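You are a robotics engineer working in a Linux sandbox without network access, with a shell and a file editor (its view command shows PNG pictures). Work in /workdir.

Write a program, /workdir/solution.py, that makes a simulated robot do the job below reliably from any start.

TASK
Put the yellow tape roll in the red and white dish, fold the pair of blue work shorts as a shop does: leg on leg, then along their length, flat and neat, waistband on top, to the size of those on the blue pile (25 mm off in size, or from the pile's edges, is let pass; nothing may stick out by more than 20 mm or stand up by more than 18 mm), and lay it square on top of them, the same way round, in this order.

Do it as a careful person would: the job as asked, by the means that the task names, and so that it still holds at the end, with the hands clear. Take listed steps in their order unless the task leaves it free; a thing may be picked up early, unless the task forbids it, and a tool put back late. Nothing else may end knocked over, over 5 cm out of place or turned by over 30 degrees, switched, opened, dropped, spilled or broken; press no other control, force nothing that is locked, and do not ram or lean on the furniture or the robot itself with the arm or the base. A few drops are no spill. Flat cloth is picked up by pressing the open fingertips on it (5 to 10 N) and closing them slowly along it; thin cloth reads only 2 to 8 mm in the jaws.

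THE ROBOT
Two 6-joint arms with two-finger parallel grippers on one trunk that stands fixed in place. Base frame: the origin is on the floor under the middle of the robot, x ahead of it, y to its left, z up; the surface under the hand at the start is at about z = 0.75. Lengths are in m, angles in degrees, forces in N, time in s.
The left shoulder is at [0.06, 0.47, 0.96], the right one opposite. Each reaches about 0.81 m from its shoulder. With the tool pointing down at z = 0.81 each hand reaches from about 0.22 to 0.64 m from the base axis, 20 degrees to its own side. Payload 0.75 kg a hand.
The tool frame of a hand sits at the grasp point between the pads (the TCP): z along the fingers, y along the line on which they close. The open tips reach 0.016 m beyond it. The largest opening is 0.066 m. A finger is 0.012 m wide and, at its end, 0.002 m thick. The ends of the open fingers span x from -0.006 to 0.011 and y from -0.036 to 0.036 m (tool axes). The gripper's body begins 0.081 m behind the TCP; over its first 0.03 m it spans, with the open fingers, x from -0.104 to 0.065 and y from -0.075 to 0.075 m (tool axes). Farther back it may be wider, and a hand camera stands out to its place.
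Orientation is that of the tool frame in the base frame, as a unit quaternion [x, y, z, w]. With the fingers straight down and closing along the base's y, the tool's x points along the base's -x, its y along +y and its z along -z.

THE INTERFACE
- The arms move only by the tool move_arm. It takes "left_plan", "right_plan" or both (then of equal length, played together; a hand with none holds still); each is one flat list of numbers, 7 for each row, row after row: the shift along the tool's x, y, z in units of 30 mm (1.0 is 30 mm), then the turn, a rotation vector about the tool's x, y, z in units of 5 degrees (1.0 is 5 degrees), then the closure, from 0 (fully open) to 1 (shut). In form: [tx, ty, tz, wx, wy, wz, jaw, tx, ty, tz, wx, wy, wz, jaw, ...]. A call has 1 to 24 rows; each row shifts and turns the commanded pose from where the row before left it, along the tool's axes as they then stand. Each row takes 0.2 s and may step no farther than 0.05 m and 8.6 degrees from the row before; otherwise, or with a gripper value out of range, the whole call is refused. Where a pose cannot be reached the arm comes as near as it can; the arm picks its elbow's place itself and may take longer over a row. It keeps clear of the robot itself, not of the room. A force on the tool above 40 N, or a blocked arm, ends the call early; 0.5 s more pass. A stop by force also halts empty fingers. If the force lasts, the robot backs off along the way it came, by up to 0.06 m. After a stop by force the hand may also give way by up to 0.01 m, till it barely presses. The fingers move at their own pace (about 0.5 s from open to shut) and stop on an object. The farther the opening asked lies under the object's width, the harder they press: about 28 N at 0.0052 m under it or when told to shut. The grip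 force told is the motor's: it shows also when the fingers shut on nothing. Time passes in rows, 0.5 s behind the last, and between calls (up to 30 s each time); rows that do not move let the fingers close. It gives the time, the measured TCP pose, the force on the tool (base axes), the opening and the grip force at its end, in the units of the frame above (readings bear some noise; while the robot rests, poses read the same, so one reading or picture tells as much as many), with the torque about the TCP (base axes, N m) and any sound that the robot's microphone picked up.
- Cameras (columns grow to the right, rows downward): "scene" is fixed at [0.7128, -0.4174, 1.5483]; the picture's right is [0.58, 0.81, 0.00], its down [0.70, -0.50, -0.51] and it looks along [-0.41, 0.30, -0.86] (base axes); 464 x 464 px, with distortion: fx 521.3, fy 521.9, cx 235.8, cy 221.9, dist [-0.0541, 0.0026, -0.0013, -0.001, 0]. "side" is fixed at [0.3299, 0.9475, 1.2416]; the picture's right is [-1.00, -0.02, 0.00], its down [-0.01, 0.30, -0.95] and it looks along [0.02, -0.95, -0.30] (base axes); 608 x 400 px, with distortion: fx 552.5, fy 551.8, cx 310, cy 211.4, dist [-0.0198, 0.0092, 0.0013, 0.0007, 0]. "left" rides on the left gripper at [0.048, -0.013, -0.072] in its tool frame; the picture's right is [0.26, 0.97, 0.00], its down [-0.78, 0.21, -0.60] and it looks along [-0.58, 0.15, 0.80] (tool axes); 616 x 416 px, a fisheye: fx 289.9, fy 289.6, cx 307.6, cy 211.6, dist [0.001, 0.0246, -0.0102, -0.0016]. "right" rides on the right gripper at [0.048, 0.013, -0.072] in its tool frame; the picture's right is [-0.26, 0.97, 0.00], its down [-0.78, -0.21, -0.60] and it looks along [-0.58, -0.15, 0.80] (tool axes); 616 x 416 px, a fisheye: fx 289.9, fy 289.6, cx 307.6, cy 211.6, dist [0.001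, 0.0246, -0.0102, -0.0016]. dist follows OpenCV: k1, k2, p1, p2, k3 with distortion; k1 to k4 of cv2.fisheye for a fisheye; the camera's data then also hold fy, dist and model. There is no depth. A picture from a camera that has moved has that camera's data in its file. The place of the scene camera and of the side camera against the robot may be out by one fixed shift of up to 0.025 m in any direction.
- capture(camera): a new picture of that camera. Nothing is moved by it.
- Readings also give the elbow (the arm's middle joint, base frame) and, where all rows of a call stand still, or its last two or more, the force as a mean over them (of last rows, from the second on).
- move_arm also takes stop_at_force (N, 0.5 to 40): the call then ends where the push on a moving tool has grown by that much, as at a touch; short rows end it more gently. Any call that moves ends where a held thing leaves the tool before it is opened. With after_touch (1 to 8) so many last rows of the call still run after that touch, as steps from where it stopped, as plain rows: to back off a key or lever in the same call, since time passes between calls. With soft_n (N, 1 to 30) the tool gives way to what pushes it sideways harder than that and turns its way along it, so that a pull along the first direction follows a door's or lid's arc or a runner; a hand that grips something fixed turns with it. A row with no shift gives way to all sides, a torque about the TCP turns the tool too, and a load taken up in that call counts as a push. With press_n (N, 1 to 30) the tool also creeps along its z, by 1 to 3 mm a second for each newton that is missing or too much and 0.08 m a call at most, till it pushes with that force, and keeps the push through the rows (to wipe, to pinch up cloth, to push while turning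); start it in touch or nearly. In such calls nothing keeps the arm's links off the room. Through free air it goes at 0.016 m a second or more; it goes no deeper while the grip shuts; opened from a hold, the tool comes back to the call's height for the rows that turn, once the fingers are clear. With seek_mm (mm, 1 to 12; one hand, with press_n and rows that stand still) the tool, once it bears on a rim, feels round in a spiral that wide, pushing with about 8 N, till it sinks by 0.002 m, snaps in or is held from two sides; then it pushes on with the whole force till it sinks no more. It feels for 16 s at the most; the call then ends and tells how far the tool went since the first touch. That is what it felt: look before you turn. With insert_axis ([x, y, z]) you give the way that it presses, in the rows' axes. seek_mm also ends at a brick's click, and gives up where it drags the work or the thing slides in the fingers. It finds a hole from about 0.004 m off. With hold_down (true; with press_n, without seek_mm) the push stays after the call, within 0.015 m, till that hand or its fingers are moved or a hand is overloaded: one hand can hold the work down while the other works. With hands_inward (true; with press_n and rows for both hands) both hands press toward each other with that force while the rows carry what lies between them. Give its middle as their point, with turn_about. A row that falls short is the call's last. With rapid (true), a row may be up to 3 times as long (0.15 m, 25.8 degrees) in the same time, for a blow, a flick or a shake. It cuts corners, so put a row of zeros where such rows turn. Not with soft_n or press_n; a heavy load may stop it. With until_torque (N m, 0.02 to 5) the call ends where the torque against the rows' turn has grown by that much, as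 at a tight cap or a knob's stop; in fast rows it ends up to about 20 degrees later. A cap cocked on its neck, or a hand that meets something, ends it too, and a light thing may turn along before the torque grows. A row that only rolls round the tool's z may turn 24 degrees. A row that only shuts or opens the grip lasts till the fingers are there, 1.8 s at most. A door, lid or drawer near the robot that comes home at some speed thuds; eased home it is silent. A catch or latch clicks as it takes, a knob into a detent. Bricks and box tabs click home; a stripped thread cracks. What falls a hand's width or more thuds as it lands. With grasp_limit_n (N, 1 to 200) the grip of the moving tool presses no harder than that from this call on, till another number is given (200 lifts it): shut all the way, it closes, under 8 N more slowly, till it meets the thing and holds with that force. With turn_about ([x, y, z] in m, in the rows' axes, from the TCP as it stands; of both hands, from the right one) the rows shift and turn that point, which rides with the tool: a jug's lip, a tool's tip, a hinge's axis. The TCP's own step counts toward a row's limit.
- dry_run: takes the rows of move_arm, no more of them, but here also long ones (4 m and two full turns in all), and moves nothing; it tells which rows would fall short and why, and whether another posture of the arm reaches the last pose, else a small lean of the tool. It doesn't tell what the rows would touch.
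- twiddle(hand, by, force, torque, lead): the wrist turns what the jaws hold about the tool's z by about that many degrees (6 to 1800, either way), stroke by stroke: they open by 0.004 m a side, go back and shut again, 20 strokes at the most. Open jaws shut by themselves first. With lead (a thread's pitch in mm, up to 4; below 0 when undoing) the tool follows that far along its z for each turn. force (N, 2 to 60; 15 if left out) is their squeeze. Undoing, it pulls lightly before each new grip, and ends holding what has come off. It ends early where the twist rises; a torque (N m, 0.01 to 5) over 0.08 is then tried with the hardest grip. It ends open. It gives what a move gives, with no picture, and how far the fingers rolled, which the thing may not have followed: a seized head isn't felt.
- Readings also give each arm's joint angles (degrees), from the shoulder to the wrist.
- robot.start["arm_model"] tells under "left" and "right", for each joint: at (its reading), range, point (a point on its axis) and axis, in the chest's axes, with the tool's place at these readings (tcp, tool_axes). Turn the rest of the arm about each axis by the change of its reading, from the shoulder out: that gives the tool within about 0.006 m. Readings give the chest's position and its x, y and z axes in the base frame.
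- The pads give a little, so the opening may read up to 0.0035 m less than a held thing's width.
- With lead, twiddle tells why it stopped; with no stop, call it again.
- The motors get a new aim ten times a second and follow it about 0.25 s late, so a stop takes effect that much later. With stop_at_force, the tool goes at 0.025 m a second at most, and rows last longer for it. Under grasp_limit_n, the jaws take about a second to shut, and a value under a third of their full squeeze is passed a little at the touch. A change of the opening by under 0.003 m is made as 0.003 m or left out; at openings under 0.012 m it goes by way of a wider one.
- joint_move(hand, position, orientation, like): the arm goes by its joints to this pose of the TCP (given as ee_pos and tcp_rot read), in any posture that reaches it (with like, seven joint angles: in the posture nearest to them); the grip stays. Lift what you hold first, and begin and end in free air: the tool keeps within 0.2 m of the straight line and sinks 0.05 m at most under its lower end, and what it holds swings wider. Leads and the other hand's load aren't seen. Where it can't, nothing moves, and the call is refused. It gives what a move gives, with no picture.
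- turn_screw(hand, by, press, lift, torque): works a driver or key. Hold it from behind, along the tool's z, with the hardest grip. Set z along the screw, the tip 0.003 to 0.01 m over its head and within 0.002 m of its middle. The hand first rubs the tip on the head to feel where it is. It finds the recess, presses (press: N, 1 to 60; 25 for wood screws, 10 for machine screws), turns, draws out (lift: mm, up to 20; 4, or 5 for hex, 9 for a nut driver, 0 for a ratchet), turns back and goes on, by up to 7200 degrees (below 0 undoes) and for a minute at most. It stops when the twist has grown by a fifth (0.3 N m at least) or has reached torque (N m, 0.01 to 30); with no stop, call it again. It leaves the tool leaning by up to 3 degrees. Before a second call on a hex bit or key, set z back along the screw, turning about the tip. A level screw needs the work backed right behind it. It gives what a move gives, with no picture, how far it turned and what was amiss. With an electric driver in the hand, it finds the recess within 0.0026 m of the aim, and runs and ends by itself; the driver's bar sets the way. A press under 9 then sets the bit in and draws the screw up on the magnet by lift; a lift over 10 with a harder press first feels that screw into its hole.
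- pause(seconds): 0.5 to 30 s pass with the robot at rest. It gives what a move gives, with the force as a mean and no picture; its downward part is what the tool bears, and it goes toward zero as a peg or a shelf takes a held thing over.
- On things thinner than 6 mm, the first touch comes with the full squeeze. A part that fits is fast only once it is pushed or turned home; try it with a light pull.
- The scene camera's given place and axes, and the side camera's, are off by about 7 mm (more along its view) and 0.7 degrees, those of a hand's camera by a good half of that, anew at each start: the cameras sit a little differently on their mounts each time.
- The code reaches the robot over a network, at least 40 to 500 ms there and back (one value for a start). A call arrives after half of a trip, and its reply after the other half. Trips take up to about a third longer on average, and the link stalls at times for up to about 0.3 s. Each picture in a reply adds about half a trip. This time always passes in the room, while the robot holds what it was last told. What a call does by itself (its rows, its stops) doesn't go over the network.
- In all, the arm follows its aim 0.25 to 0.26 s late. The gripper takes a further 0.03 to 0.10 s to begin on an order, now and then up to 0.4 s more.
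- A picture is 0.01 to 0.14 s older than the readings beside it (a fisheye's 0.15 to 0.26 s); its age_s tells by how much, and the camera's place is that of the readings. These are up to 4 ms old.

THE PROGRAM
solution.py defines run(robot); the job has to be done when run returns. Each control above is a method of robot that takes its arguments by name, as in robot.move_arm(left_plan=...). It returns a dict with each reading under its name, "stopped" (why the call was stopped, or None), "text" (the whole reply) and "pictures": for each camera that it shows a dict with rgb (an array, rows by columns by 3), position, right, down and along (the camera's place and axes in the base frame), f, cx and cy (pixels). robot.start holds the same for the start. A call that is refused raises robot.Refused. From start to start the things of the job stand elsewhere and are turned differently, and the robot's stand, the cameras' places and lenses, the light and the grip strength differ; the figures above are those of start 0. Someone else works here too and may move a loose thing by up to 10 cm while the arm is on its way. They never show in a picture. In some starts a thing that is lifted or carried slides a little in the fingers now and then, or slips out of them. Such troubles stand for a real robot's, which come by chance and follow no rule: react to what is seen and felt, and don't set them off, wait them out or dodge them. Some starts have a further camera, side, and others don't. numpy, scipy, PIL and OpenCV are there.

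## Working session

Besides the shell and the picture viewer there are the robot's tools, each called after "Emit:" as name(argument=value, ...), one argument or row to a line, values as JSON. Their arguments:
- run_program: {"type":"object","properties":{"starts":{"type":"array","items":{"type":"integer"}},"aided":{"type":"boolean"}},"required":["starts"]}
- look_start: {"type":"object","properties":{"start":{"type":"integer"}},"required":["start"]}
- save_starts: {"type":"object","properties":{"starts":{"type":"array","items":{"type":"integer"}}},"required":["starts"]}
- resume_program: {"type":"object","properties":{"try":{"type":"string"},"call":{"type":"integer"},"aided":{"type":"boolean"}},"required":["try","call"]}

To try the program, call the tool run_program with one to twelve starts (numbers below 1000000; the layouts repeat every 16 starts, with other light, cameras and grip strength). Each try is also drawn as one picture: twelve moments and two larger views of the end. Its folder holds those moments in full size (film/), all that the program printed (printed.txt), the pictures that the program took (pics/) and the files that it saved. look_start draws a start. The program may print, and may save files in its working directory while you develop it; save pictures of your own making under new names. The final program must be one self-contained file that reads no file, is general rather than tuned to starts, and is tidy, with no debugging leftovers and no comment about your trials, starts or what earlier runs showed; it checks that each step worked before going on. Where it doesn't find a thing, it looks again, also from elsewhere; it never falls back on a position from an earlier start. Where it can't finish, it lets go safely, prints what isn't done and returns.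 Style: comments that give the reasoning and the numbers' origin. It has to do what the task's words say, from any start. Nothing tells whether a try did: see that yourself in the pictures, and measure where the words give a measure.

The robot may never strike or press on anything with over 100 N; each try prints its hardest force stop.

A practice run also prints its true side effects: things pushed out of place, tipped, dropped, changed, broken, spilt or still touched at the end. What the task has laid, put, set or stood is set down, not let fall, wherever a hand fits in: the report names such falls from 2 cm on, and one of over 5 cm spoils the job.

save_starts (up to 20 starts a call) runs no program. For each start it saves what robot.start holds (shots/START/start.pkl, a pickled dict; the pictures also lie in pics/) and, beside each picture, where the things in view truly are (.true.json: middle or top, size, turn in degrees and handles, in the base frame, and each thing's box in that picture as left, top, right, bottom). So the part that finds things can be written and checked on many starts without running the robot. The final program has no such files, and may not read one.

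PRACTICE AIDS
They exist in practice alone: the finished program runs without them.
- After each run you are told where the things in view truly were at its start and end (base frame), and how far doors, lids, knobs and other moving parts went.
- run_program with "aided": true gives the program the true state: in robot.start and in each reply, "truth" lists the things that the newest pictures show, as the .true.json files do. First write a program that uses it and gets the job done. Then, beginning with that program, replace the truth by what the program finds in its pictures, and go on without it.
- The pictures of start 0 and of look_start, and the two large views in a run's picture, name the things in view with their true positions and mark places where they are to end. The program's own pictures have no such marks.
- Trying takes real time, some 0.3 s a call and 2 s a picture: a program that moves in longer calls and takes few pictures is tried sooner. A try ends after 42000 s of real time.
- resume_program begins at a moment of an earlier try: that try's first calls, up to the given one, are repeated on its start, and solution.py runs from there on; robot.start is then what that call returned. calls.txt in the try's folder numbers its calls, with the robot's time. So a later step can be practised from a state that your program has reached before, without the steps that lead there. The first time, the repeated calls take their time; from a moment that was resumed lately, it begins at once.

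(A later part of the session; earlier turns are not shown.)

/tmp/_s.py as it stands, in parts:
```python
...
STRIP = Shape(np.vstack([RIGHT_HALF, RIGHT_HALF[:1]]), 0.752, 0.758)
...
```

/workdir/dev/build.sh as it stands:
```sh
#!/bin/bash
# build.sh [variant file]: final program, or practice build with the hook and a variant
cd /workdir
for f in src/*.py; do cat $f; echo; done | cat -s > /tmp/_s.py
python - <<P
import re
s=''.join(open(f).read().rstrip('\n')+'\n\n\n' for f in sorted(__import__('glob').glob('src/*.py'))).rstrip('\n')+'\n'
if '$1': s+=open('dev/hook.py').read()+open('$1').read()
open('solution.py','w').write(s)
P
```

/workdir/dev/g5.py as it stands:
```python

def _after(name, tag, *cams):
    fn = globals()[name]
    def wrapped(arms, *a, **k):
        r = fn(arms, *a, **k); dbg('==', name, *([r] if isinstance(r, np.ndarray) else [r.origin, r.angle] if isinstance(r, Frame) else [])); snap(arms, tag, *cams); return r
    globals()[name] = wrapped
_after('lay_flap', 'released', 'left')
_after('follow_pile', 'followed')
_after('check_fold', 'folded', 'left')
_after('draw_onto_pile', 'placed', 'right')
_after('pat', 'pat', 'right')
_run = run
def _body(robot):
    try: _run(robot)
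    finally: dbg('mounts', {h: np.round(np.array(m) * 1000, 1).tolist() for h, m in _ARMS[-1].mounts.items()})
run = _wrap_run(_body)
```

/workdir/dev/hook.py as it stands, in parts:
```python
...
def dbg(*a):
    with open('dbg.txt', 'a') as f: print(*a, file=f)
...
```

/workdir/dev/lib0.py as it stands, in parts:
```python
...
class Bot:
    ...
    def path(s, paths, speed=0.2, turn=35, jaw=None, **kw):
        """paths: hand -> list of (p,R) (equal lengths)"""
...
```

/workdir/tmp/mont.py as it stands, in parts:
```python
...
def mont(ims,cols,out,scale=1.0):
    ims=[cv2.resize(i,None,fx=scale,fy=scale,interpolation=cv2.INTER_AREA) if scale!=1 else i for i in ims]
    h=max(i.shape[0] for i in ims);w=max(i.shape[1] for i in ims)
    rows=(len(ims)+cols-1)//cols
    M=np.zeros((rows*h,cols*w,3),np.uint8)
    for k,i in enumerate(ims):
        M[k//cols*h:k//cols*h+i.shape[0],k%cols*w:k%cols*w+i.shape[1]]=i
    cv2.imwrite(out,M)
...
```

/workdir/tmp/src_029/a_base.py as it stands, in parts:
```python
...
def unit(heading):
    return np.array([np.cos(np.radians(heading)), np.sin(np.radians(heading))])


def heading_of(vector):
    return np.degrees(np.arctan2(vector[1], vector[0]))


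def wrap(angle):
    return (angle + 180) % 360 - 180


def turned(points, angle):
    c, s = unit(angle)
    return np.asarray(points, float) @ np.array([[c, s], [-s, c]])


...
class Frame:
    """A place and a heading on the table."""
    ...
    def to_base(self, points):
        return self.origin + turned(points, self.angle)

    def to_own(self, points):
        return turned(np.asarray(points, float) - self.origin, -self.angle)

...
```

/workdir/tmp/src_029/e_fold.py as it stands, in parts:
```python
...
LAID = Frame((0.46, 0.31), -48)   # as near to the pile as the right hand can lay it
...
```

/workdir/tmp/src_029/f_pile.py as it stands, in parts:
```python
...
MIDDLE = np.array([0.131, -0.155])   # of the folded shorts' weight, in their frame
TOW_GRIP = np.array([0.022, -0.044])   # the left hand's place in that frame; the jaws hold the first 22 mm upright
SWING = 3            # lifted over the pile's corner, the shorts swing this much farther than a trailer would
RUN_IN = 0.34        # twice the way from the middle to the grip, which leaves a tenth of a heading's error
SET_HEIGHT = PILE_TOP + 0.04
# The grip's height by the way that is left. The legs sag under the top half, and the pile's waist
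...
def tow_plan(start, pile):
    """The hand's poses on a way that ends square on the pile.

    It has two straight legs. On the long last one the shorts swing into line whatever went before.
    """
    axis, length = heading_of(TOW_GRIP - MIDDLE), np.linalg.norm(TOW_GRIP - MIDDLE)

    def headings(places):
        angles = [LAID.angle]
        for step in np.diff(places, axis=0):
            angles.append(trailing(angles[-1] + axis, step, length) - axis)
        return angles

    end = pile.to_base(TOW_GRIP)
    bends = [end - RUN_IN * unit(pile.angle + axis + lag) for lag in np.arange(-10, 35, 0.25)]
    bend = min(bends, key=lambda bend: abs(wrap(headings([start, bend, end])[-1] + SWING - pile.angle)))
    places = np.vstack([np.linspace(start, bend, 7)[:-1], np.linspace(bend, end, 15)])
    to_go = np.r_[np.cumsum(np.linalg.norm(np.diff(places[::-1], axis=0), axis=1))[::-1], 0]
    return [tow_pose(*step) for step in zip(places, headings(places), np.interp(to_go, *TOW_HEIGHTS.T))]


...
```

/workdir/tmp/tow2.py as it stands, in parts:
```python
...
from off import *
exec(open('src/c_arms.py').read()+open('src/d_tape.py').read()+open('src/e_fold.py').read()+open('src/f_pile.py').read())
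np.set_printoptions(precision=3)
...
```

```bash
cd /workdir; python3 - <<'E'
import cv2,numpy as np,sys
sys.path.insert(0,'tmp'); from mont import mont
ims=[cv2.rotate(cv2.imread(f),cv2.ROTATE_180) for f in ['runs/029_start94/pics/100_left.png']]
import glob
for d in ('027_start78','029_start90','029_start84'):
    import re
    n=[l for l in open(f'runs/{d}/dbg.txt') if 'cap left find_strip' in l][-1].split()[0]
    fs=sorted(glob.glob(f'runs/{d}/pics/*_left.png')); print(d,n,[f[-12:-9] for f in fs])
    k=[f for f in fs if 90<int(f[-12:-9])<125]
    ims.append(cv2.rotate(cv2.imread(k[-1]),cv2.ROTATE_180))
ims=[np.clip(i.astype(float)*1.6,0,255).astype(np.uint8) for i in ims]
mont(ims,2,'tmp/m.png',1.0)
E
```

```text
027_start78 86 ['000', '002', '031', '043', '074', '100', '103', '158', '161', '202']
029_start90 81 ['000', '002', '028', '040', '067', '093', '096', '118', '122', '169']
029_start84 85 ['000', '002', '029', '041', '070', '098', '100', '121', '125', '172']
```

View /workdir/tmp/m.png

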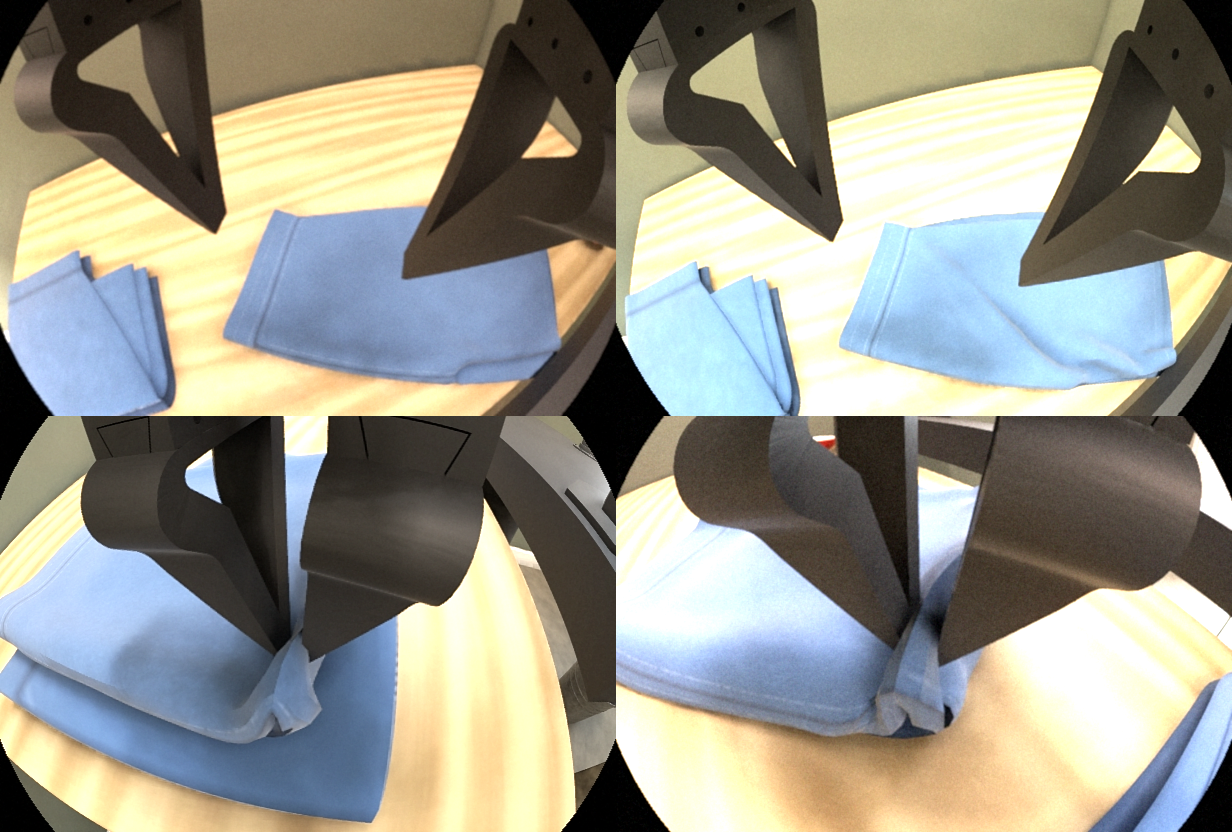

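```bash
cd /workdir; cat > tmp/pw.py <<'E'
import sys,re,glob
from collections import defaultdict
R=defaultdict(list)
for d in sorted(glob.glob('runs/0[12]*_start*')):
    run=int(d[5:8]); s=int(d.split('start')[1])
    if run<int(sys.argv[1]): continue
    try: T=open(d+'/dbg.txt').read()
    except: continue
    i=T.rfind('fit STRIP')
    if i<0: continue
    T=T[i:].split('fold_along_length')[0]
    out=[]
    for h in 'LR':
        m=re.findall(r'shut %s n=3 p=\[ *\S+ +\S+ +([\d.]+) *\].*?F=\[ *\S+ +\S+ +(-?\d+)\] w=([\d.]+).*?press_n=(\d+)'%h,T)
        out.append(h+' '+','.join('%.1f(z%s F%s n%s)'%(float(w)*1000,z[2:],f,n) for z,f,w,n in m))
    R[s%16].append('%d/%d %s'%(run,s,' '.join(out)))
for k in sorted(R):
    print(k,' | '.join(R[k]))
E
python3 tmp/pw.py 22
```

```text
0 29/80 L 7.2(z772 F12 n8) R 8.0(z773 F11 n8)
1 29/97 L 6.5(z771 F13 n8) R 7.2(z768 F11 n8)
2 29/82 L 7.7(z77 F11 n8) R 10.6(z772 F12 n8)
3 27/67 L 11.5(z776 F12 n8) R 8.0(z782 F10 n8) | 29/83 L 10.0(z775 F10 n8) R 10.4(z782 F11 n8)
4 27/68 L 8.8(z773 F11 n8) R 9.6(z777 F12 n8) | 29/84 L 8.0(z773 F9 n8) R 6.8(z776 F11 n8)
5 27/69 L 8.0(z772 F11 n8) R 7.6(z776 F12 n8)
6 27/70 L 6.8(z772 F9 n8) R 8.0(z768 F12 n8)
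7 27/71 L 8.8(z768 F12 n8) R 10.1(z772 F10 n8) | 29/87 L 13.3(z768 F10 n8) R 7.8(z772 F11 n8)
8 27/72 L 8.2(z775 F13 n8) R 8.2(z771 F12 n8)
10 27/74 L 22.1(z77 F5 n8) R 21.8(z769 F4 n8) | 29/90 L 7.7(z77 F11 n8) R 8.6(z769 F11 n8)
11 27/75 L 10.7(z773 F12 n8) R 7.5(z77 F11 n8) | 29/91 L 7.3(z772 F12 n8) R 7.9(z771 F10 n8)
12 27/76 L 20.6(z771 F4 n8) R 21.5(z771 F3 n8) | 29/92 L 7.5(z77 F11 n8) R 7.5(z771 F11 n8)
13 27/77 L 6.5(z771 F10 n8) R 8.2(z769 F11 n8) | 29/93 L 7.1(z771 F12 n8) R 9.0(z77 F11 n8)
14 27/78 L 6.4(z774 F12 n8),6.4(z774 F14 n10),3.6(z774 F15 n12) R 4.0(z765 F11 n8),5.2(z765 F11 n10),7.2(z765 F15 n12) | 29/94 L 2.3(z774 F13 n8),5.8(z775 F12 n10),9.9(z774 F17 n12) R 6.1(z766 F10 n8)
15 29/79 L 11.6(z773 F12 n8) R 8.7(z777 F10 n8)
```

```bash
cd /workdir; python3 - <<'E'
import re
p='src/f_pile.py'; s=open(p).read()
old=s[s.index("TOW_GRIP = "):s.index("SET_HEIGHT = ")]
new='''TOW_GRIP = np.array([0.024, -0.042])   # the left hand's place in that frame; the jaws hold the first 22 mm upright
SWING = 3            # lifted over the pile's corner, the shorts swing this much farther than a trailer would
# The hand comes in right over the pile's waist corner, which so meets the closed fold, not the open legs.
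ENTRY = np.array([0.305, -0.229])
LAST_LEG = 0.07
'''
s=s.replace(old,new)
old=s[s.index('    It has two straight legs.'):s.index('    axis, length =')]
new='''    It has three straight legs. On the long second one the shorts swing into line whatever went
    before, and the heading of the short last one is chosen to leave them square.
    """
'''
s=s.replace(old,new)
old=s[s.index("    end = pile.to_base(TOW_GRIP)\n    bends"):s.index("    to_go = ")]
new='''    entry, end = pile.to_base([ENTRY, TOW_GRIP])
    knees = [end - LAST_LEG * unit(pile.angle + heading) for heading in np.arange(120, 165, 0.5)]
    knee = min(knees, key=lambda knee: abs(wrap(headings([start, entry, knee, end])[-1] + SWING - pile.angle)))
    places = np.vstack([np.linspace(start, entry, 7)[:-1], np.linspace(entry, knee, 12)[:-1], np.linspace(knee, end, 4)])
'''
s=s.replace(old,new)
open(p,'w').write(s)
E
cat > tmp/sp.py <<'E'
import numpy as np
exec(''.join(open('src/'+f).read() for f in ('a_base.py','b_vision.py','c_arms.py','d_tape.py','e_fold.py','f_pile.py')))
P=[(0.358,0.531,-88),(0.389,0.516,-90),(0.372,0.513,-86),(0.395,0.512,-87),(0.386,0.521,-89),(0.364,0.53,-84),(0.373,0.54,-89),(0.353,0.547,-89),(0.421,0.521,-91),(0.49,0.539,-89),(0.463,0.52,-90),(0.454,0.536,-94),(0.376,0.515,-90),(0.385,0.527,-88),(0.49,0.53,-84),(0.442,0.519,-85)]
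for k,(x,y,a) in enumerate(P):
    pile=Frame(np.array([x,y])+turned([-0.139,0.1585],a+90),a+90)
    pl=pile.to_own(np.array([p[0][:2] for p in tow_plan(LAID.to_base(TOW_GRIP),pile)]))
    d=pl[7]-pl[6]; d/=np.linalg.norm(d); c=np.array([0.267,-0.196])-pl[6]
    e=pl[-1]-pl[6]; e/=np.linalg.norm(e); kn=pl[17]-pl[6]
    print(k,len(pl),'legs %.0f %.0f %.0f'%(heading_of(pl[1]-pl[0]),heading_of(d),heading_of(pl[-1]-pl[-2])),'lat %.0f'%(-1000*(d[0]*c[1]-d[1]*c[0])),'knee %.0f'%(1000*(e[0]*kn[1]-e[1]*kn[0])))
E
python3 tmp/sp.py
```

```text
0 21 legs 66 153 121 lat 12 knee 30
1 21 legs 59 152 126 lat 11 knee 25
2 21 legs 59 151 126 lat 11 knee 24
3 21 legs 54 151 129 lat 10 knee 20
4 21 legs 59 152 126 lat 11 knee 25
5 21 legs 61 151 126 lat 11 knee 24
6 21 legs 64 152 122 lat 12 knee 29
7 21 legs 70 153 120 lat 12 knee 31
8 21 legs 53 151 129 lat 10 knee 20
9 21 legs 43 148 141 lat 8 knee 7
10 21 legs 45 149 138 lat 8 knee 11
11 21 legs 52 150 131 lat 10 knee 19
12 21 legs 62 152 123 lat 11 knee 28
13 21 legs 59 151 126 lat 11 knee 24
14 21 legs 38 146 147 lat 6 knee -1
15 21 legs 45 148 139 lat 8 knee 9
```

```bash
cd /workdir; sed -i 's/ENTRY = np.array(\[0.305, -0.229\])/ENTRY = np.array([0.303, -0.232])/; s/np.arange(120, 165, 0.5)/np.arange(123, 165, 0.5)/' src/f_pile.py; cat tmp/hemgap.py; python3 tmp/hemgap.py 27 29 | cut -c1-200
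```

```text
import pickle,glob,sys,re,numpy as np
from scipy.spatial.transform import Rotation as R
np.set_printoptions(precision=0,suppress=True,linewidth=220)
def sh(r):
    o=[o for o in r.get('truth',[]) if o['name']=='pair of blue work shorts']
    return o[0] if o else None
for d in sorted(sum([glob.glob('runs/%s_start*'%a) for a in sys.argv[1:]],[])):
    try: L=pickle.load(open(d+'/log.pkl','rb'))
    except Exception as e: continue
    caps=[(t,r) for t,r,*_ in L if t.startswith('cap')]
    def get(s,last=False):
        c=[r for t,r in caps if s in t and sh(r)]
        return (c[-1] if last else c[0]) if c else None
    a=get('right find_corner',True); b=get('draw_round'); c=get('released'); e=get('find_strip')
    if not(a and b and e): continue
    txt=open(d+'/dbg.txt').read()
    m=re.findall(r'fit HEM_CORNER.*-> \[(.*?)\] (\S+) seen (\S+) right w=\[(.*?)\]',txt)[-1]
    fit=np.array(m[0].split(),float); tw=np.array(m[3].split(),float)
    c0=np.array(sh(a)['own_corners'][0])
    pin=[r for t,r,*_ in L if t.startswith('move pinch')][0]
    pp=np.array(pin['right_ee_pos'])
    ang=float(m[1]); cs,sn=np.cos(np.radians(ang)),np.sin(np.radians(ang)); M=np.array([[cs,sn],[-sn,cs]])
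    st=b['state']; ax=R.from_quat(st['right_tcp_rot']).as_matrix(); tip=np.array(st['right_ee_pos'])+ax[:,2]*0.016
    cd=(np.array(sh(b)['own_corners'][0])-tip)
    def own(r):
        o=np.array(sh(r)['own_corners']); n=np.array(sh(r)['neck'])
        # frame from right hem and right waist
        v=o[2,:2]-o[1,:2]; an=np.arctan2(v[1],v[0])-np.arctan2(0.123,0.48)
        M=np.array([[np.cos(an),np.sin(an)],[-np.sin(an),np.cos(an)]])
        return M,o
    M2,o=own(e)
    gap=M2@(o[0,:2]-o[1,:2]); wg=M2@(o[3,:2]-o[2,:2])
    rel=[r for t,r,*_ in L if t.startswith('move lay_flap')][-2]
    hp=M2@(np.array(rel['right_ee_pos'])[:2]-o[1,:2])
    g0=M2@(np.array(sh(c)['own_corners'][0])[:2]-o[1,:2]) if c else np.zeros(2)
    print(d[5:], 'tw',np.round(tw),'fiterr',(M@(fit-c0[:2]))*1000,'pinch',(M@(pp[:2]-c0[:2]))*1000,'z%.0f w%.1f'%(pp[2]*1000,pin['right_gripper_width']*1000),'w2 %.1f'%(st['right_gripper_width']*1000),'|c-tip| %.0f'%(np.linalg.norm(cd)*1000),'hand',hp*1000,'rel',g0*1000,'gap',gap*1000,'z%.0f'%(o[0,2]*1000),'waist',wg*1000)
```

```bash
cd /workdir; python3 tmp/hemgap.py 027 029 | sed 's/fiterr/fe/; s/|c-tip|/ct/' | cut -c1-170
```

```text
027_start67 tw [-5. -3.  0.] fe [-6. -5.] pinch [ 27. -29.] z775 w3.8 w2 3.4 ct 21 hand [29. 47.] rel [23. 58.] gap [10. 13.] z774 waist [-9.  9.]
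027_start68 tw [-3. -1.  2.] fe [-4.  5.] pinch [ 25. -19.] z772 w3.8 w2 3.6 ct 18 hand [33. 50.] rel [23. 51.] gap [12.  7.] z773 waist [-6.  6.]
027_start69 tw [-3. -2. -2.] fe [-5. -6.] pinch [ 26. -30.] z771 w4.4 w2 4.4 ct 24 hand [30. 51.] rel [27. 51.] gap [7. 2.] z774 waist [-6.  1.]
027_start70 tw [4. 1. 1.] fe [ 7. -7.] pinch [ 40. -36.] z766 w6.4 w2 4.4 ct 29 hand [37. 44.] rel [24. 55.] gap [8. 4.] z774 waist [-6. -2.]
027_start71 tw [-0. -1. -0.] fe [-1. -5.] pinch [ 30. -33.] z768 w3.1 w2 3.4 ct 24 hand [33. 45.] rel [37. 53.] gap [13. -5.] z770 waist [-9.  6.]
027_start72 tw [2. 0. 2.] fe [ 2. -4.] pinch [ 34. -32.] z769 w7.4 w2 4.7 ct 28 hand [35. 46.] rel [21. 34.] gap [14.  3.] z775 waist [0. 9.]
027_start74 tw [ 3.  3. -1.] fe [6. 7.] pinch [ 34. -20.] z769 w3.8 w2 3.8 ct 26 hand [42. 50.] rel [21. 40.] gap [12.  1.] z775 waist [-6.  7.]
027_start75 tw [ 1.  0. -2.] fe [1. 7.] pinch [ 33. -20.] z768 w8.3 w2 3.7 ct 25 hand [33. 54.] rel [13. 53.] gap [ 7. 12.] z777 waist [-12.   5.]
027_start76 tw [1. 0. 3.] fe [-1. -3.] pinch [ 30. -28.] z766 w6.1 w2 3.5 ct 19 hand [33. 48.] rel [21. 48.] gap [13. 12.] z775 waist [-9. 14.]
027_start77 tw [ 4.  0. -0.] fe [ 6. -7.] pinch [ 42. -34.] z769 w6.5 w2 3.4 ct 35 hand [38. 44.] rel [28. 47.] gap [15. -8.] z771 waist [-4.  4.]
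027_start78 tw [ 6.  3. -1.] fe [ 8. -4.] pinch [ 38. -33.] z767 w5.2 w2 2.0 ct 32 hand [33. 45.] rel [11. 60.] gap [12. 37.] z775 waist [-1.  9.]
029_start79 tw [-3. -3. -2.] fe [ -5. -10.] pinch [ 26. -36.] z772 w4.6 w2 3.5 ct 22 hand [32. 45.] rel [25. 51.] gap [15. 10.] z774 waist [-5.  6.]
029_start80 tw [-0. -0.  2.] fe [-0.  1.] pinch [ 30. -25.] z772 w5.6 w2 3.6 ct 21 hand [38. 48.] rel [38. 35.] gap [ 28. -11.] z771 waist [1. 6.]
029_start82 tw [-0.  2.  4.] fe [-1.  9.] pinch [ 27. -14.] z769 w6.8 w2 3.4 ct 16 hand [37. 54.] rel [24. 48.] gap [13. 16.] z778 waist [-10.  -1.]
029_start83 tw [-5. -3.  1.] fe [-5. -6.] pinch [ 28. -32.] z776 w3.3 w2 3.3 ct 18 hand [27. 46.] rel [30. 53.] gap [25. 15.] z778 waist [-7.  8.]
029_start84 tw [-3. -0.  2.] fe [-3. 10.] pinch [ 30. -15.] z772 w4.2 w2 2.9 ct 21 hand [28. 47.] rel [19. 39.] gap [6. 5.] z773 waist [-11.  -5.]
029_start87 tw [-0. -1. -0.] fe [-1. -4.] pinch [ 31. -29.] z768 w8.2 w2 3.7 ct 26 hand [36. 46.] rel [24. 12.] gap [ 28. -17.] z757 waist [0. 3.]
029_start90 tw [ 3.  3. -1.] fe [ 5. 10.] pinch [ 35. -17.] z769 w3.8 w2 2.6 ct 31 hand [40. 51.] rel [22. 48.] gap [15. 13.] z778 waist [-7.  9.]
029_start91 tw [ 0.  1. -0.] fe [-1. -1.] pinch [ 32. -24.] z768 w4.3 w2 3.3 ct 26 hand [35. 48.] rel [23. 31.] gap [13.  1.] z773 waist [-3.  7.]
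029_start92 tw [ 0. -0.  3.] fe [-1. -3.] pinch [ 31. -30.] z766 w3.4 w2 3.4 ct 23 hand [34. 46.] rel [25.  7.] gap [ 24. -11.] z770 waist [4. 1.]
029_start93 tw [ 4.  0. -1.] fe [ 6. -2.] pinch [ 38. -31.] z769 w3.8 w2 3.6 ct 33 hand [34. 42.] rel [23. 47.] gap [ 5. -5.] z774 waist [-13.  -7.]
029_start94 tw [ 6.  2. -0.] fe [11. -6.] pinch [ 42. -34.] z767 w3.8 w2 3.8 ct 36 hand [35. 42.] rel [20. 48.] gap [ 7. -4.] z775 waist [ -6. -12.]
029_start97 tw [ 4. -0.  4.] fe [  3. -11.] pinch [ 36. -40.] z766 w2.3 w2 2.3 ct 34 hand [36. 41.] rel [16. 30.] gap [  7. -11.] z754 waist [-7. -8.]
```

```bash
cd /workdir; dev/build.sh; timeout 550 python3 dev/mock.py 0 7 9 2>&1 | tail -12 | cut -c1-200; dev/build.sh dev/g5.py; cp -r src tmp/src_030
```

```text
7 179s; Not done: laying them square on the pile. Reason: cloth shows beyond the edges of the pile.
9 180s; 
approach:673 hands starts [0, 7, 9] e.g. 0.049
touch:663 hands starts [0, 7, 9] e.g. 0.045
touch:664 hands starts [0, 7, 9] e.g. 0.049
touch:667 hands starts [0, 7, 9] e.g. 0.049
pinch_fold:1038 hands starts [0, 7, 9] e.g. 0.049
clamp:659 hands starts [0, 7, 9] e.g. 0.049
lift:684 hands starts [0, 7, 9] e.g. 0.039
fold_along_length:1063 hands starts [0, 7, 9] e.g. 0.037
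fold_along_length:1066 hands starts [0, 7, 9] e.g. 0.049
fold_along_length:1068 hands starts [0, 7, 9] e.g. 0.047
```

Emit:
run_program(
  starts=[108,124,95,111,99,115,103,100,96,85,110,109],
  aided=true,
)

```text
start 108: the program ran to its end; ended at 184 s after 147 calls; force stops 0; side effects: none; picture: runs/030_start108/film.png
truly, at the start (base frame, m): yellow tape roll middle [0.495, -0.334, 0.759], turned -98.0 degrees; pocket dish top [0.279, -0.415, 0.758], turned -112.0 degrees; pair of blue work shorts middle [0.461, 0.02, 0.753], its own corners (two of the hem, then the upper outer ends) [[0.223, 0.337, 0.756], [0.223, -0.297, 0.756], [0.703, -0.178, 0.757], [0.702, 0.214, 0.761]], the middle of its top edge [0.703, 0.02, 0.752], 100% lying open; red and white dish middle [0.279, -0.415, 0.767], turned -112.0 degrees
truly, at the end (base frame, m): yellow tape roll middle [0.269, -0.417, 0.767], turned -98.0 degrees; pair of blue work shorts middle [0.351, 0.534, 0.79], its own corners (two of the hem, then the upper outer ends) [[0.405, 0.348, 0.786], [0.425, 0.352, 0.788], [0.51, 0.495, 0.786], [0.501, 0.485, 0.795]], the middle of its top edge [0.494, 0.679, 0.798], 32% lying open; folded pair of blue work shorts middle [0.376, 0.515, 0.774], turned -90.0 degrees; folded pair of blue work shorts middle [0.371, 0.509, 0.758], turned -93.0 degrees
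The tape roll is in the dish and the shorts lie folded on the pile.

start 124: the program ran to its end; ended at 179 s after 147 calls; force stops 0; side effects: none; picture: runs/030_start124/film.png
truly, at the start (base frame, m): yellow tape roll middle [0.495, -0.334, 0.759], turned -98.0 degrees; pocket dish top [0.279, -0.415, 0.758], turned -112.0 degrees; pair of blue work shorts middle [0.461, 0.02, 0.753], its own corners (two of the hem, then the upper outer ends) [[0.223, 0.337, 0.756], [0.223, -0.297, 0.756], [0.703, -0.178, 0.757], [0.702, 0.214, 0.761]], the middle of its top edge [0.703, 0.02, 0.752], 100% lying open; red and white dish middle [0.279, -0.415, 0.767], turned -112.0 degrees
truly, at the end (base frame, m): yellow tape roll middle [0.271, -0.418, 0.767], turned -97.0 degrees; pocket dish top [0.279, -0.415, 0.758], turned -112.0 degrees; pair of blue work shorts middle [0.353, 0.527, 0.79], its own corners (two of the hem, then the upper outer ends) [[0.388, 0.343, 0.767], [0.423, 0.357, 0.787], [0.51, 0.475, 0.786], [0.501, 0.458, 0.792]], the middle of its top edge [0.513, 0.652, 0.803], 33% lying open; folded pair of blue work shorts middle [0.376, 0.515, 0.774], turned -90.0 degrees; folded pair of blue work shorts middle [0.371, 0.509, 0.758], turned -93.0 degrees
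The tape roll is in the dish and the shorts lie folded on the pile.

start 95: the program ran to its end; ended at 193 s after 144 calls; force stops 0; side effects: none; picture: runs/030_start95/film.png
truly, at the start (base frame, m): yellow tape roll middle [0.499, -0.348, 0.759], turned -62.0 degrees; pocket dish top [0.313, -0.381, 0.758], turned -99.0 degrees; pair of blue work shorts middle [0.461, 0.02, 0.753], its own corners (two of the hem, then the upper outer ends) [[0.223, 0.337, 0.756], [0.223, -0.297, 0.756], [0.703, -0.178, 0.757], [0.702, 0.215, 0.761]], the middle of its top edge [0.703, 0.02, 0.752], 100% lying open; red and white dish middle [0.313, -0.381, 0.767], turned -99.0 degrees
truly, at the end (base frame, m): yellow tape roll middle [0.305, -0.381, 0.767], turned -58.0 degrees; pocket dish top [0.313, -0.381, 0.758], turned -99.0 degrees; pair of blue work shorts middle [0.42, 0.53, 0.79], its own corners (two of the hem, then the upper outer ends) [[0.464, 0.355, 0.762], [0.517, 0.378, 0.789], [0.582, 0.497, 0.785], [0.578, 0.479, 0.789]], the middle of its top edge [0.564, 0.671, 0.795], 34% lying open; folded pair of blue work shorts middle [0.442, 0.519, 0.774], turned -85.0 degrees; folded pair of blue work shorts middle [0.437, 0.513, 0.758], turned -88.0 degrees; red and white dish middle [0.313, -0.381, 0.767], turned -99.0 degrees
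The tape roll is in the dish and the shorts lie folded on the pile.

start 111: the program ran to its end; ended at 219 s after 144 calls; force stops 0; side effects: none; picture: runs/030_start111/film.png
truly, at the start (base frame, m): yellow tape roll middle [0.499, -0.348, 0.759], turned -62.0 degrees; pocket dish top [0.313, -0.381, 0.758], turned -99.0 degrees; pair of blue work shorts middle [0.461, 0.02, 0.753], its own corners (two of the hem, then the upper outer ends) [[0.223, 0.337, 0.756], [0.223, -0.297, 0.756], [0.703, -0.178, 0.757], [0.702, 0.214, 0.761]], the middle of its top edge [0.703, 0.02, 0.752], 100% lying open; red and white dish middle [0.313, -0.381, 0.767], turned -99.0 degrees
truly, at the end (base frame, m): yellow tape roll middle [0.306, -0.383, 0.767], turned -62.0 degrees; pocket dish top [0.313, -0.381, 0.758], turned -99.0 degrees; pair of blue work shorts middle [0.417, 0.523, 0.79], its own corners (two of the hem, then the upper outer ends) [[0.434, 0.332, 0.752], [0.507, 0.36, 0.789], [0.577, 0.477, 0.787], [0.588, 0.495, 0.796]], the middle of its top edge [0.561, 0.672, 0.785], 33% lying open; folded pair of blue work shorts middle [0.443, 0.519, 0.774], turned -85.0 degrees; folded pair of blue work shorts middle [0.437, 0.513, 0.758], turned -88.0 degrees; red and white dish middle [0.313, -0.381, 0.767], turned -99.0 degrees
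The tape roll is in the dish and the shorts lie folded on the pile.

start 99: the program ran to its end; ended at 223 s after 150 calls; force stops 0; side effects: none; picture: runs/030_start99/film.png
truly, at the start (base frame, m): yellow tape roll middle [0.533, -0.314, 0.759], turned -88.0 degrees; pocket dish top [0.308, -0.374, 0.758], turned -96.0 degrees; pair of blue work shorts middle [0.461, 0.02, 0.753], its own corners (two of the hem, then the upper outer ends) [[0.223, 0.337, 0.756], [0.223, -0.297, 0.756], [0.703, -0.178, 0.757], [0.702, 0.214, 0.761]], the middle of its top edge [0.703, 0.02, 0.752], 100% lying open; red and white dish middle [0.308, -0.374, 0.767], turned -96.0 degrees
truly, at the end (base frame, m): yellow tape roll middle [0.298, -0.377, 0.767], turned -81.0 degrees; pocket dish top [0.307, -0.374, 0.758], turned -96.0 degrees; pair of blue work shorts middle [0.383, 0.519, 0.79], its own corners (two of the hem, then the upper outer ends) [[0.425, 0.349, 0.79], [0.464, 0.356, 0.788], [0.54, 0.447, 0.785], [0.535, 0.459, 0.801]], the middle of its top edge [0.546, 0.643, 0.791], 32% lying open; folded pair of blue work shorts middle [0.396, 0.512, 0.774], turned -87.0 degrees; folded pair of blue work shorts middle [0.39, 0.506, 0.758], turned -90.0 degrees; red and white dish middle [0.307, -0.374, 0.767], turned -96.0 degrees
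The tape roll is in the dish and the shorts lie folded on the pile.

start 115: the program ran to its end; ended at 216 s after 151 calls; force stops 1, the hardest at 40 N; side effects: none; picture: runs/030_start115/film.png
truly, at the start (base frame, m): yellow tape roll middle [0.533, -0.314, 0.759], turned -88.0 degrees; pocket dish top [0.308, -0.374, 0.758], turned -96.0 degrees; pair of blue work shorts middle [0.461, 0.02, 0.753], its own corners (two of the hem, then the upper outer ends) [[0.223, 0.337, 0.756], [0.223, -0.297, 0.756], [0.703, -0.178, 0.757], [0.702, 0.214, 0.761]], the middle of its top edge [0.703, 0.02, 0.752], 100% lying open; red and white dish middle [0.308, -0.374, 0.767], turned -96.0 degrees
truly, at the end (base frame, m): yellow tape roll middle [0.298, -0.376, 0.767], turned -88.0 degrees; pocket dish top [0.307, -0.374, 0.758], turned -96.0 degrees; pair of blue work shorts middle [0.376, 0.527, 0.79], its own corners (two of the hem, then the upper outer ends) [[0.415, 0.349, 0.77], [0.45, 0.348, 0.785], [0.547, 0.488, 0.785], [0.532, 0.481, 0.794]], the middle of its top edge [0.52, 0.676, 0.793], 33% lying open; folded pair of blue work shorts middle [0.394, 0.513, 0.774], turned -87.0 degrees; folded pair of blue work shorts middle [0.39, 0.506, 0.758], turned -90.0 degrees; red and white dish middle [0.307, -0.374, 0.767], turned -96.0 degrees
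The tape roll is in the dish and the shorts lie folded on the pile.

start 103: the program ran to its end; ended at 189 s after 148 calls; force stops 0; side effects: none; picture: runs/030_start103/film.png
truly, at the start (base frame, m): yellow tape roll middle [0.46, -0.39, 0.759], turned -86.0 degrees; pocket dish top [0.28, -0.411, 0.758], turned -102.0 degrees; pair of blue work shorts middle [0.461, 0.02, 0.753], its own corners (two of the hem, then the upper outer ends) [[0.223, 0.337, 0.756], [0.223, -0.297, 0.756], [0.703, -0.178, 0.757], [0.702, 0.214, 0.761]], the middle of its top edge [0.703, 0.02, 0.752], 100% lying open; red and white dish middle [0.28, -0.411, 0.767], turned -102.0 degrees
truly, at the end (base frame, m): yellow tape roll middle [0.266, -0.416, 0.767], turned -87.0 degrees; pocket dish top [0.275, -0.412, 0.758], turned -103.0 degrees; pair of blue work shorts middle [0.328, 0.565, 0.79], its own corners (two of the hem, then the upper outer ends) [[0.372, 0.387, 0.773], [0.404, 0.391, 0.787], [0.485, 0.509, 0.788], [0.476, 0.505, 0.799]], the middle of its top edge [0.485, 0.699, 0.795], 32% lying open; folded pair of blue work shorts middle [0.353, 0.547, 0.774], turned -89.0 degrees; folded pair of blue work shorts middle [0.347, 0.541, 0.758], turned -92.0 degrees
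The tape roll is in the dish and the shorts lie folded on the pile.

start 100: the program ran to its end; ended at 197 s after 159 calls; force stops 0; side effects: none; picture: runs/030_start100/film.png
truly, at the start (base frame, m): yellow tape roll middle [0.529, -0.353, 0.759], turned -111.0 degrees; pocket dish top [0.298, -0.395, 0.758], turned -80.0 degrees; pair of blue work shorts middle [0.461, 0.02, 0.753], its own corners (two of the hem, then the upper outer ends) [[0.223, 0.337, 0.756], [0.223, -0.297, 0.756], [0.703, -0.178, 0.757], [0.702, 0.215, 0.761]], the middle of its top edge [0.703, 0.02, 0.752], 100% lying open; red and white dish middle [0.298, -0.395, 0.767], turned -80.0 degrees
truly, at the end (base frame, m): yellow tape roll middle [0.288, -0.395, 0.767], turned -109.0 degrees; pocket dish top [0.297, -0.395, 0.758], turned -79.0 degrees; pair of blue work shorts middle [0.372, 0.548, 0.79], its own corners (two of the hem, then the upper outer ends) [[0.435, 0.367, 0.783], [0.468, 0.385, 0.781], [0.537, 0.528, 0.785], [0.52, 0.514, 0.793]], the middle of its top edge [0.499, 0.707, 0.792], 33% lying open; folded pair of blue work shorts middle [0.386, 0.521, 0.774], turned -89.0 degrees; folded pair of blue work shorts middle [0.381, 0.515, 0.758], turned -91.0 degrees; red and white dish middle [0.297, -0.395, 0.767], turned -79.0 degrees
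The tape roll is in the dish and the shorts lie folded on the pile.

start 96: the program ran to its end; ended at 225 s after 145 calls; force stops 0; side effects: none; picture: runs/030_start96/film.png
truly, at the start (base frame, m): yellow tape roll middle [0.468, -0.373, 0.759], turned -129.0 degrees; pocket dish top [0.302, -0.403, 0.758], turned -93.0 degrees; pair of blue work shorts middle [0.461, 0.02, 0.753], its own corners (two of the hem, then the upper outer ends) [[0.223, 0.337, 0.756], [0.223, -0.297, 0.756], [0.703, -0.178, 0.757], [0.702, 0.215, 0.761]], the middle of its top edge [0.703, 0.02, 0.752], 100% lying open; red and white dish middle [0.302, -0.403, 0.767], turned -93.0 degrees
truly, at the end (base frame, m): yellow tape roll middle [0.297, -0.404, 0.767], turned -124.0 degrees; pocket dish top [0.302, -0.403, 0.758], turned -93.0 degrees; pair of blue work shorts middle [0.338, 0.556, 0.79], its own corners (two of the hem, then the upper outer ends) [[0.386, 0.366, 0.774], [0.436, 0.392, 0.784], [0.498, 0.533, 0.785], [0.491, 0.522, 0.794]], the middle of its top edge [0.469, 0.714, 0.795], 33% lying open; folded pair of blue work shorts middle [0.354, 0.533, 0.774], turned -88.0 degrees; folded pair of blue work shorts middle [0.352, 0.525, 0.758], turned -91.0 degrees; red and white dish middle [0.302, -0.403, 0.767], turned -93.0 degrees
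The tape roll is in the dish and the shorts lie folded on the pile.

start 85: the program ran to its end; ended at 197 s after 159 calls; force stops 0; side effects: none; picture: runs/030_start85/film.png
truly, at the start (base frame, m): yellow tape roll middle [0.545, -0.309, 0.759], turned -59.0 degrees; pocket dish top [0.27, -0.401, 0.758], turned -105.0 degrees; pair of blue work shorts middle [0.461, 0.02, 0.753], its own corners (two of the hem, then the upper outer ends) [[0.223, 0.337, 0.756], [0.223, -0.297, 0.756], [0.703, -0.178, 0.757], [0.702, 0.214, 0.761]], the middle of its top edge [0.703, 0.02, 0.752], 100% lying open; red and white dish middle [0.27, -0.401, 0.767], turned -105.0 degrees
truly, at the end (base frame, m): yellow tape roll middle [0.263, -0.407, 0.767], turned -47.0 degrees; pocket dish top [0.27, -0.401, 0.758], turned -105.0 degrees; pair of blue work shorts middle [0.338, 0.55, 0.791], its own corners (two of the hem, then the upper outer ends) [[0.402, 0.374, 0.775], [0.442, 0.382, 0.79], [0.497, 0.528, 0.785], [0.49, 0.51, 0.793]], the middle of its top edge [0.465, 0.703, 0.794], 33% lying open; folded pair of blue work shorts middle [0.364, 0.53, 0.774], turned -84.0 degrees; folded pair of blue work shorts middle [0.359, 0.523, 0.758], turned -86.0 degrees
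The tape roll is in the dish and the shorts lie folded on the pile.

start 110: the program ran to its end; ended at 216 s after 147 calls; force stops 0; side effects: none; picture: runs/030_start110/film.png
truly, at the start (base frame, m): yellow tape roll middle [0.553, -0.302, 0.759], turned -74.0 degrees; pocket dish top [0.286, -0.391, 0.758], turned -97.0 degrees; pair of blue work shorts middle [0.461, 0.02, 0.753], its own corners (two of the hem, then the upper outer ends) [[0.223, 0.337, 0.756], [0.223, -0.297, 0.756], [0.703, -0.178, 0.757], [0.702, 0.214, 0.761]], the middle of its top edge [0.703, 0.02, 0.752], 100% lying open; red and white dish middle [0.286, -0.391, 0.767], turned -97.0 degrees
truly, at the end (base frame, m): yellow tape roll middle [0.28, -0.392, 0.767], turned -79.0 degrees; pocket dish top [0.286, -0.391, 0.758], turned -97.0 degrees; pair of blue work shorts middle [0.471, 0.548, 0.79], its own corners (two of the hem, then the upper outer ends) [[0.522, 0.361, 0.763], [0.58, 0.39, 0.784], [0.623, 0.507, 0.784], [0.618, 0.497, 0.797]], the middle of its top edge [0.606, 0.691, 0.794], 33% lying open; folded pair of blue work shorts middle [0.487, 0.531, 0.774], turned -84.0 degrees; folded pair of blue work shorts middle [0.485, 0.524, 0.758], turned -87.0 degrees; red and white dish middle [0.286, -0.391, 0.767], turned -97.0 degrees
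The tape roll is in the dish and the shorts lie folded on the pile.

start 109: the program ran to its end; ended at 201 s after 162 calls; force stops 0; side effects: none; picture: runs/030_start109/film.png
truly, at the start (base frame, m): yellow tape roll middle [0.482, -0.406, 0.759], turned -99.0 degrees; pocket dish top [0.315, -0.411, 0.758], turned -88.0 degrees; pair of blue work shorts middle [0.461, 0.02, 0.753], its own corners (two of the hem, then the upper outer ends) [[0.223, 0.337, 0.756], [0.223, -0.297, 0.756], [0.703, -0.178, 0.757], [0.702, 0.214, 0.761]], the middle of its top edge [0.703, 0.02, 0.752], 100% lying open; red and white dish middle [0.315, -0.411, 0.767], turned -88.0 degrees
truly, at the end (base frame, m): yellow tape roll middle [0.305, -0.414, 0.767], turned -91.0 degrees; pocket dish top [0.314, -0.412, 0.758], turned -89.0 degrees; pair of blue work shorts middle [0.367, 0.554, 0.79], its own corners (two of the hem, then the upper outer ends) [[0.429, 0.393, 0.783], [0.458, 0.387, 0.79], [0.531, 0.5, 0.786], [0.501, 0.485, 0.795]], the middle of its top edge [0.52, 0.678, 0.797], 32% lying open; folded pair of blue work shorts middle [0.385, 0.527, 0.774], turned -88.0 degrees; folded pair of blue work shorts middle [0.38, 0.521, 0.758], turned -91.0 degrees; red and white dish middle [0.314, -0.412, 0.767], turned -89.0 degrees
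The tape roll is in the dish and the shorts lie folded on the pile.
```

```bash
cd /workdir; python3 tmp/tow3.py 30; python3 tmp/fin.py 30 | grep -v "^    rel" | cut -c1-250; python3 tmp/pw.py 30; grep -n STOP runs/030_start*/dbg.txt | cut -c1-260
```

```text
85 pile 0.364 0.530  6 angle 3.4 (2.2) centre [-7, 5] [-4, 6] tcp [18, -35] res [[7,-6],[-5,2],[-2,-2],[-1,11],[1,-4]] moved 
95 pile 0.442 0.519  5 angle 0.3 (-0.1) centre [-1, -3] [1, -3] tcp [24, -39] res [[8,1],[-12,-13],[0,-9],[0,7],[4,14]] moved 
96 pile 0.358 0.531  2 angle 6.1 (7.0) centre [-1, 12] [2, 11] tcp [21, -39] res [[12,-6],[-11,-6],[-1,2],[1,10],[-1,-1]] moved [0, 0, 0, 4, 4, 4, 4]
99 pile 0.395 0.512  3 angle -4.8 (-4.8) centre [8, -13] [8, -13] tcp [28, -37] res [[-4,-2],[-2,2],[1,-5],[-1,-11],[6,16]] moved 
100 pile 0.386 0.521  1 angle 8.8 (8.5) centre [6, 14] [7, 15] tcp [22, -37] res [[7,-4],[-1,-4],[-1,0],[4,8],[-8,-1]] moved 
103 pile 0.353 0.547  1 angle -1.8 (-2.1) centre [-6, 1] [-5, 0] tcp [22, -40] res [[4,0],[-2,-4],[-1,0],[-1,1],[0,2]] moved 
108 pile 0.376 0.515  0 angle 2.4 (2.0) centre [-8, 3] [-5, 4] tcp [24, -37] res [[9,0],[2,-5],[-4,3],[2,10],[-9,-9]] moved 
109 pile 0.385 0.527  2 angle -1.6 (-1.9) centre [-1, 9] [1, 9] tcp [26, -43] res [[-6,-10],[-16,14],[0,-12],[8,1],[14,8]] moved 
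110 pile 0.490 0.530  6 angle -0.8 (0.0) centre [2, 2] [3, 2] tcp [21, -34] res [[16,4],[-11,-8],[-9,-5],[-11,1],[16,8]] moved [0, 0, 0, 3, 3, 3, 3]
111 pile 0.442 0.519  5 angle -0.0 (-0.5) centre [-9, -15] [-7, -15] tcp [25, -36] res [[7,-2],[-13,-12],[4,5],[1,0],[1,10]] moved 
115 pile 0.395 0.512  3 angle -0.1 (-1.2) centre [-3, -1] [1, -2] tcp [23, -36] res [[5,-2],[-8,-5],[-1,6],[14,8],[-10,-7]] moved 
124 pile 0.376 0.515  0 angle -1.3 (-1.3) centre [-3, -6] [-2, -6] tcp [24, -39] res [[7,1],[1,-10],[-1,-6],[-2,8],[-6,8]] moved 
== 85  pile moved [0, 0] 0.0 fit err [-5, 6] 0.2 
   ext [[201, -314, 8], [256, 9, 4], [-5, -14, 13], [-1, -288, -3]] hemL,R [160, -318, -7] [201, -314, 8] waistR,L [271, -174, 3] [262, -192, 11] neck [258, 3, 12]
== 95  pile moved [0, 0] 0.0 fit err [5, 0] -0.2 
   ext [[201, -306, 7], [274, -9, 7], [10, -7, 19], [-8, -302, -4]] hemL,R [147, -324, -20] [201, -306, 7] waistR,L [277, -193, 3] [271, -210, 7] neck [274, -18, 13]
== 96  pile moved [-4, 2] 0.0 fit err [1, 2] -0.5 
   ext [[216, -302, 2], [258, 20, 4], [3, -16, 16], [10, -297, 0]] hemL,R [165, -327, -8] [216, -302, 2] waistR,L [283, -164, 3] [276, -174, 12] neck [260, 18, 13]
== 99  pile moved [1, 0] 0.0 fit err [7, 2] -0.9 
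   ext [[296, -36, 9], [20, -7, 9], [-1, -283, -3], [199, -318, 6]] hemL,R [159, -323, 8] [199, -318, 6] waistR,L [279, -231, 3] [275, -219, 19] neck [296, -36, 9]
== 100  pile moved [0, 0] 0.0 fit err [5, 7] 0.5 
   ext [[219, -296, -1], [254, 28, 2], [-6, -17, 13], [30, -297, 5]] hemL,R [185, -313, 1] [219, -296, -1] waistR,L [290, -154, 3] [273, -168, 11] neck [255, 25, 10]
== 103  pile moved [0, 0] 0.0 fit err [-4, 0] 0.5 
   ext [[274, -9, 13], [7, 2, 18], [-8, -283, -3], [187, -315, 5]] hemL,R [155, -319, -9] [187, -315, 5] waistR,L [270, -199, 6] [261, -203, 17] neck [274, -9, 13]
== 108  pile moved [0, 0] 0.0 fit err [6, 1] -0.6 
   ext [[188, -322, 6], [256, 10, 7], [-1, -6, 12], [4, -292, -2]] hemL,R [168, -326, 4] [188, -322, 6] waistR,L [273, -178, 4] [264, -188, 13] neck [257, 6, 16]
== 109  pile moved [0, 0] 0.0 fit err [2, 1] 0.5 
   ext [[207, -301, 8], [280, -4, 8], [1, -1, 12], [-16, -257, 20]] hemL,R [178, -294, 1] [207, -301, 8] waistR,L [284, -191, 4] [253, -205, 13] neck [279, -12, 15]
== 110  pile moved [-3, 1] 0.0 fit err [0, 5] -0.5 
   ext [[217, -308, 2], [276, -8, 5], [27, 3, 19], [-3, -289, 0]] hemL,R [156, -331, -19] [217, -308, 2] waistR,L [272, -197, 2] [266, -206, 15] neck [274, -12, 12]
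== 111  pile moved [1, 0] 0.0 fit err [2, 3] -0.2 
   ext [[189, -322, 7], [271, -11, 9], [1, -21, 20], [-19, -312, -10]] hemL,R [114, -344, -30] [189, -322, 7] waistR,L [269, -212, 5] [281, -195, 14] neck [270, -16, 3]
== 115  pile moved [-1, 1] 0.0 fit err [7, 3] -0.7 
   ext [[186, -326, 3], [276, -5, 3], [8, -8, 17], [-6, -292, 0]] hemL,R [151, -323, -12] [186, -326, 3] waistR,L [290, -191, 3] [275, -198, 12] neck [273, -2, 11]
== 124  pile moved [0, 0] 0.0 fit err [2, 1] 0.1 
   ext [[276, -16, 14], [12, -6, 16], [-1, -298, 0], [186, -316, 5]] hemL,R [151, -330, -15] [186, -316, 5] waistR,L [273, -198, 4] [264, -215, 10] neck [276, -21, 21]
runs/030_start103/dbg.txt:29: 19 t=19.0(69) set_tape_down:804 move R n=1 p=[ 0.295 -0.414  0.782] d=[1 1 4] F=[0 0 3] w=0.0134 g=29 stop_at_force=10 STOP stopped in row 1 (right hand): the force on the tool changed by as muc
runs/030_start108/dbg.txt:30: 20 t=19.4(71) set_tape_down:804 move R n=1 p=[ 0.297 -0.415  0.78 ] d=[1 0 2] F=[ 1 -2  3] w=0.0135 g=33 stop_at_force=10 STOP stopped in row 1 (right hand): the force on the tool changed by as muc
runs/030_start110/dbg.txt:29: 19 t=22.2(75) set_tape_down:804 move R n=1 p=[ 0.314 -0.391  0.784] d=[2 0 3] F=[-2 -1  0] w=0.0131 g=28 stop_at_force=10 STOP stopped in row 1 (right hand): the force on the tool changed by as muc
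runs/030_start111/dbg.txt:29: 19 t=24.1(82) set_tape_down:804 move R n=1 p=[ 0.334 -0.381  0.781] d=[0 0 2] F=[3 0 4] w=0.0138 g=27 stop_at_force=10 STOP stopped in row 1 (right hand): the force on the tool changed by as muc
runs/030_start115/dbg.txt:139: 94 t=132.3(3821) pinch:680 shut L n=3 p=[0.269 0.059 0.775] d=[ 3 -3  0] F=[-1  3  4] w=0.0213 g=3 press_n=8 STOP stopped in row 2 (left hand): the held thing left the tool; the comman
runs/030_start115/dbg.txt:140: 94 t=132.3(3821) pinch:680 shut R n=3 p=[ 0.439 -0.069  0.782] d=[ 5  4 -1] F=[-5 -4  4] w=0.0213 g=2 press_n=8 STOP stopped in row 2 (left hand): the held thing left the tool; the comman
runs/030_start115/dbg.txt:191:131 t=190.4(5982) pat:1157 move L n=6 p=[0.286 0.433 0.805] d=[ 6 -2  3] F=[-6  1 14] w=0.0595 g=0  STOP stopped in row 6 (left hand): the force on the tool passed its limit a
runs/030_start95/dbg.txt:29: 19 t=19.9(70) set_tape_down:804 move R n=1 p=[ 0.333 -0.378  0.784] d=[1 1 6] F=[-2 -1  0] w=0.0137 g=22 stop_at_force=10 STOP stopped in row 1 (right hand): the force on the tool changed by as muc
runs/030_start96/dbg.txt:29: 19 t=23.9(80) set_tape_down:804 move R n=1 p=[ 0.325 -0.401  0.78 ] d=[1 0 2] F=[-2 -1  4] w=0.0137 g=27 stop_at_force=10 STOP stopped in row 1 (right hand): the force on the tool changed by as muc
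```

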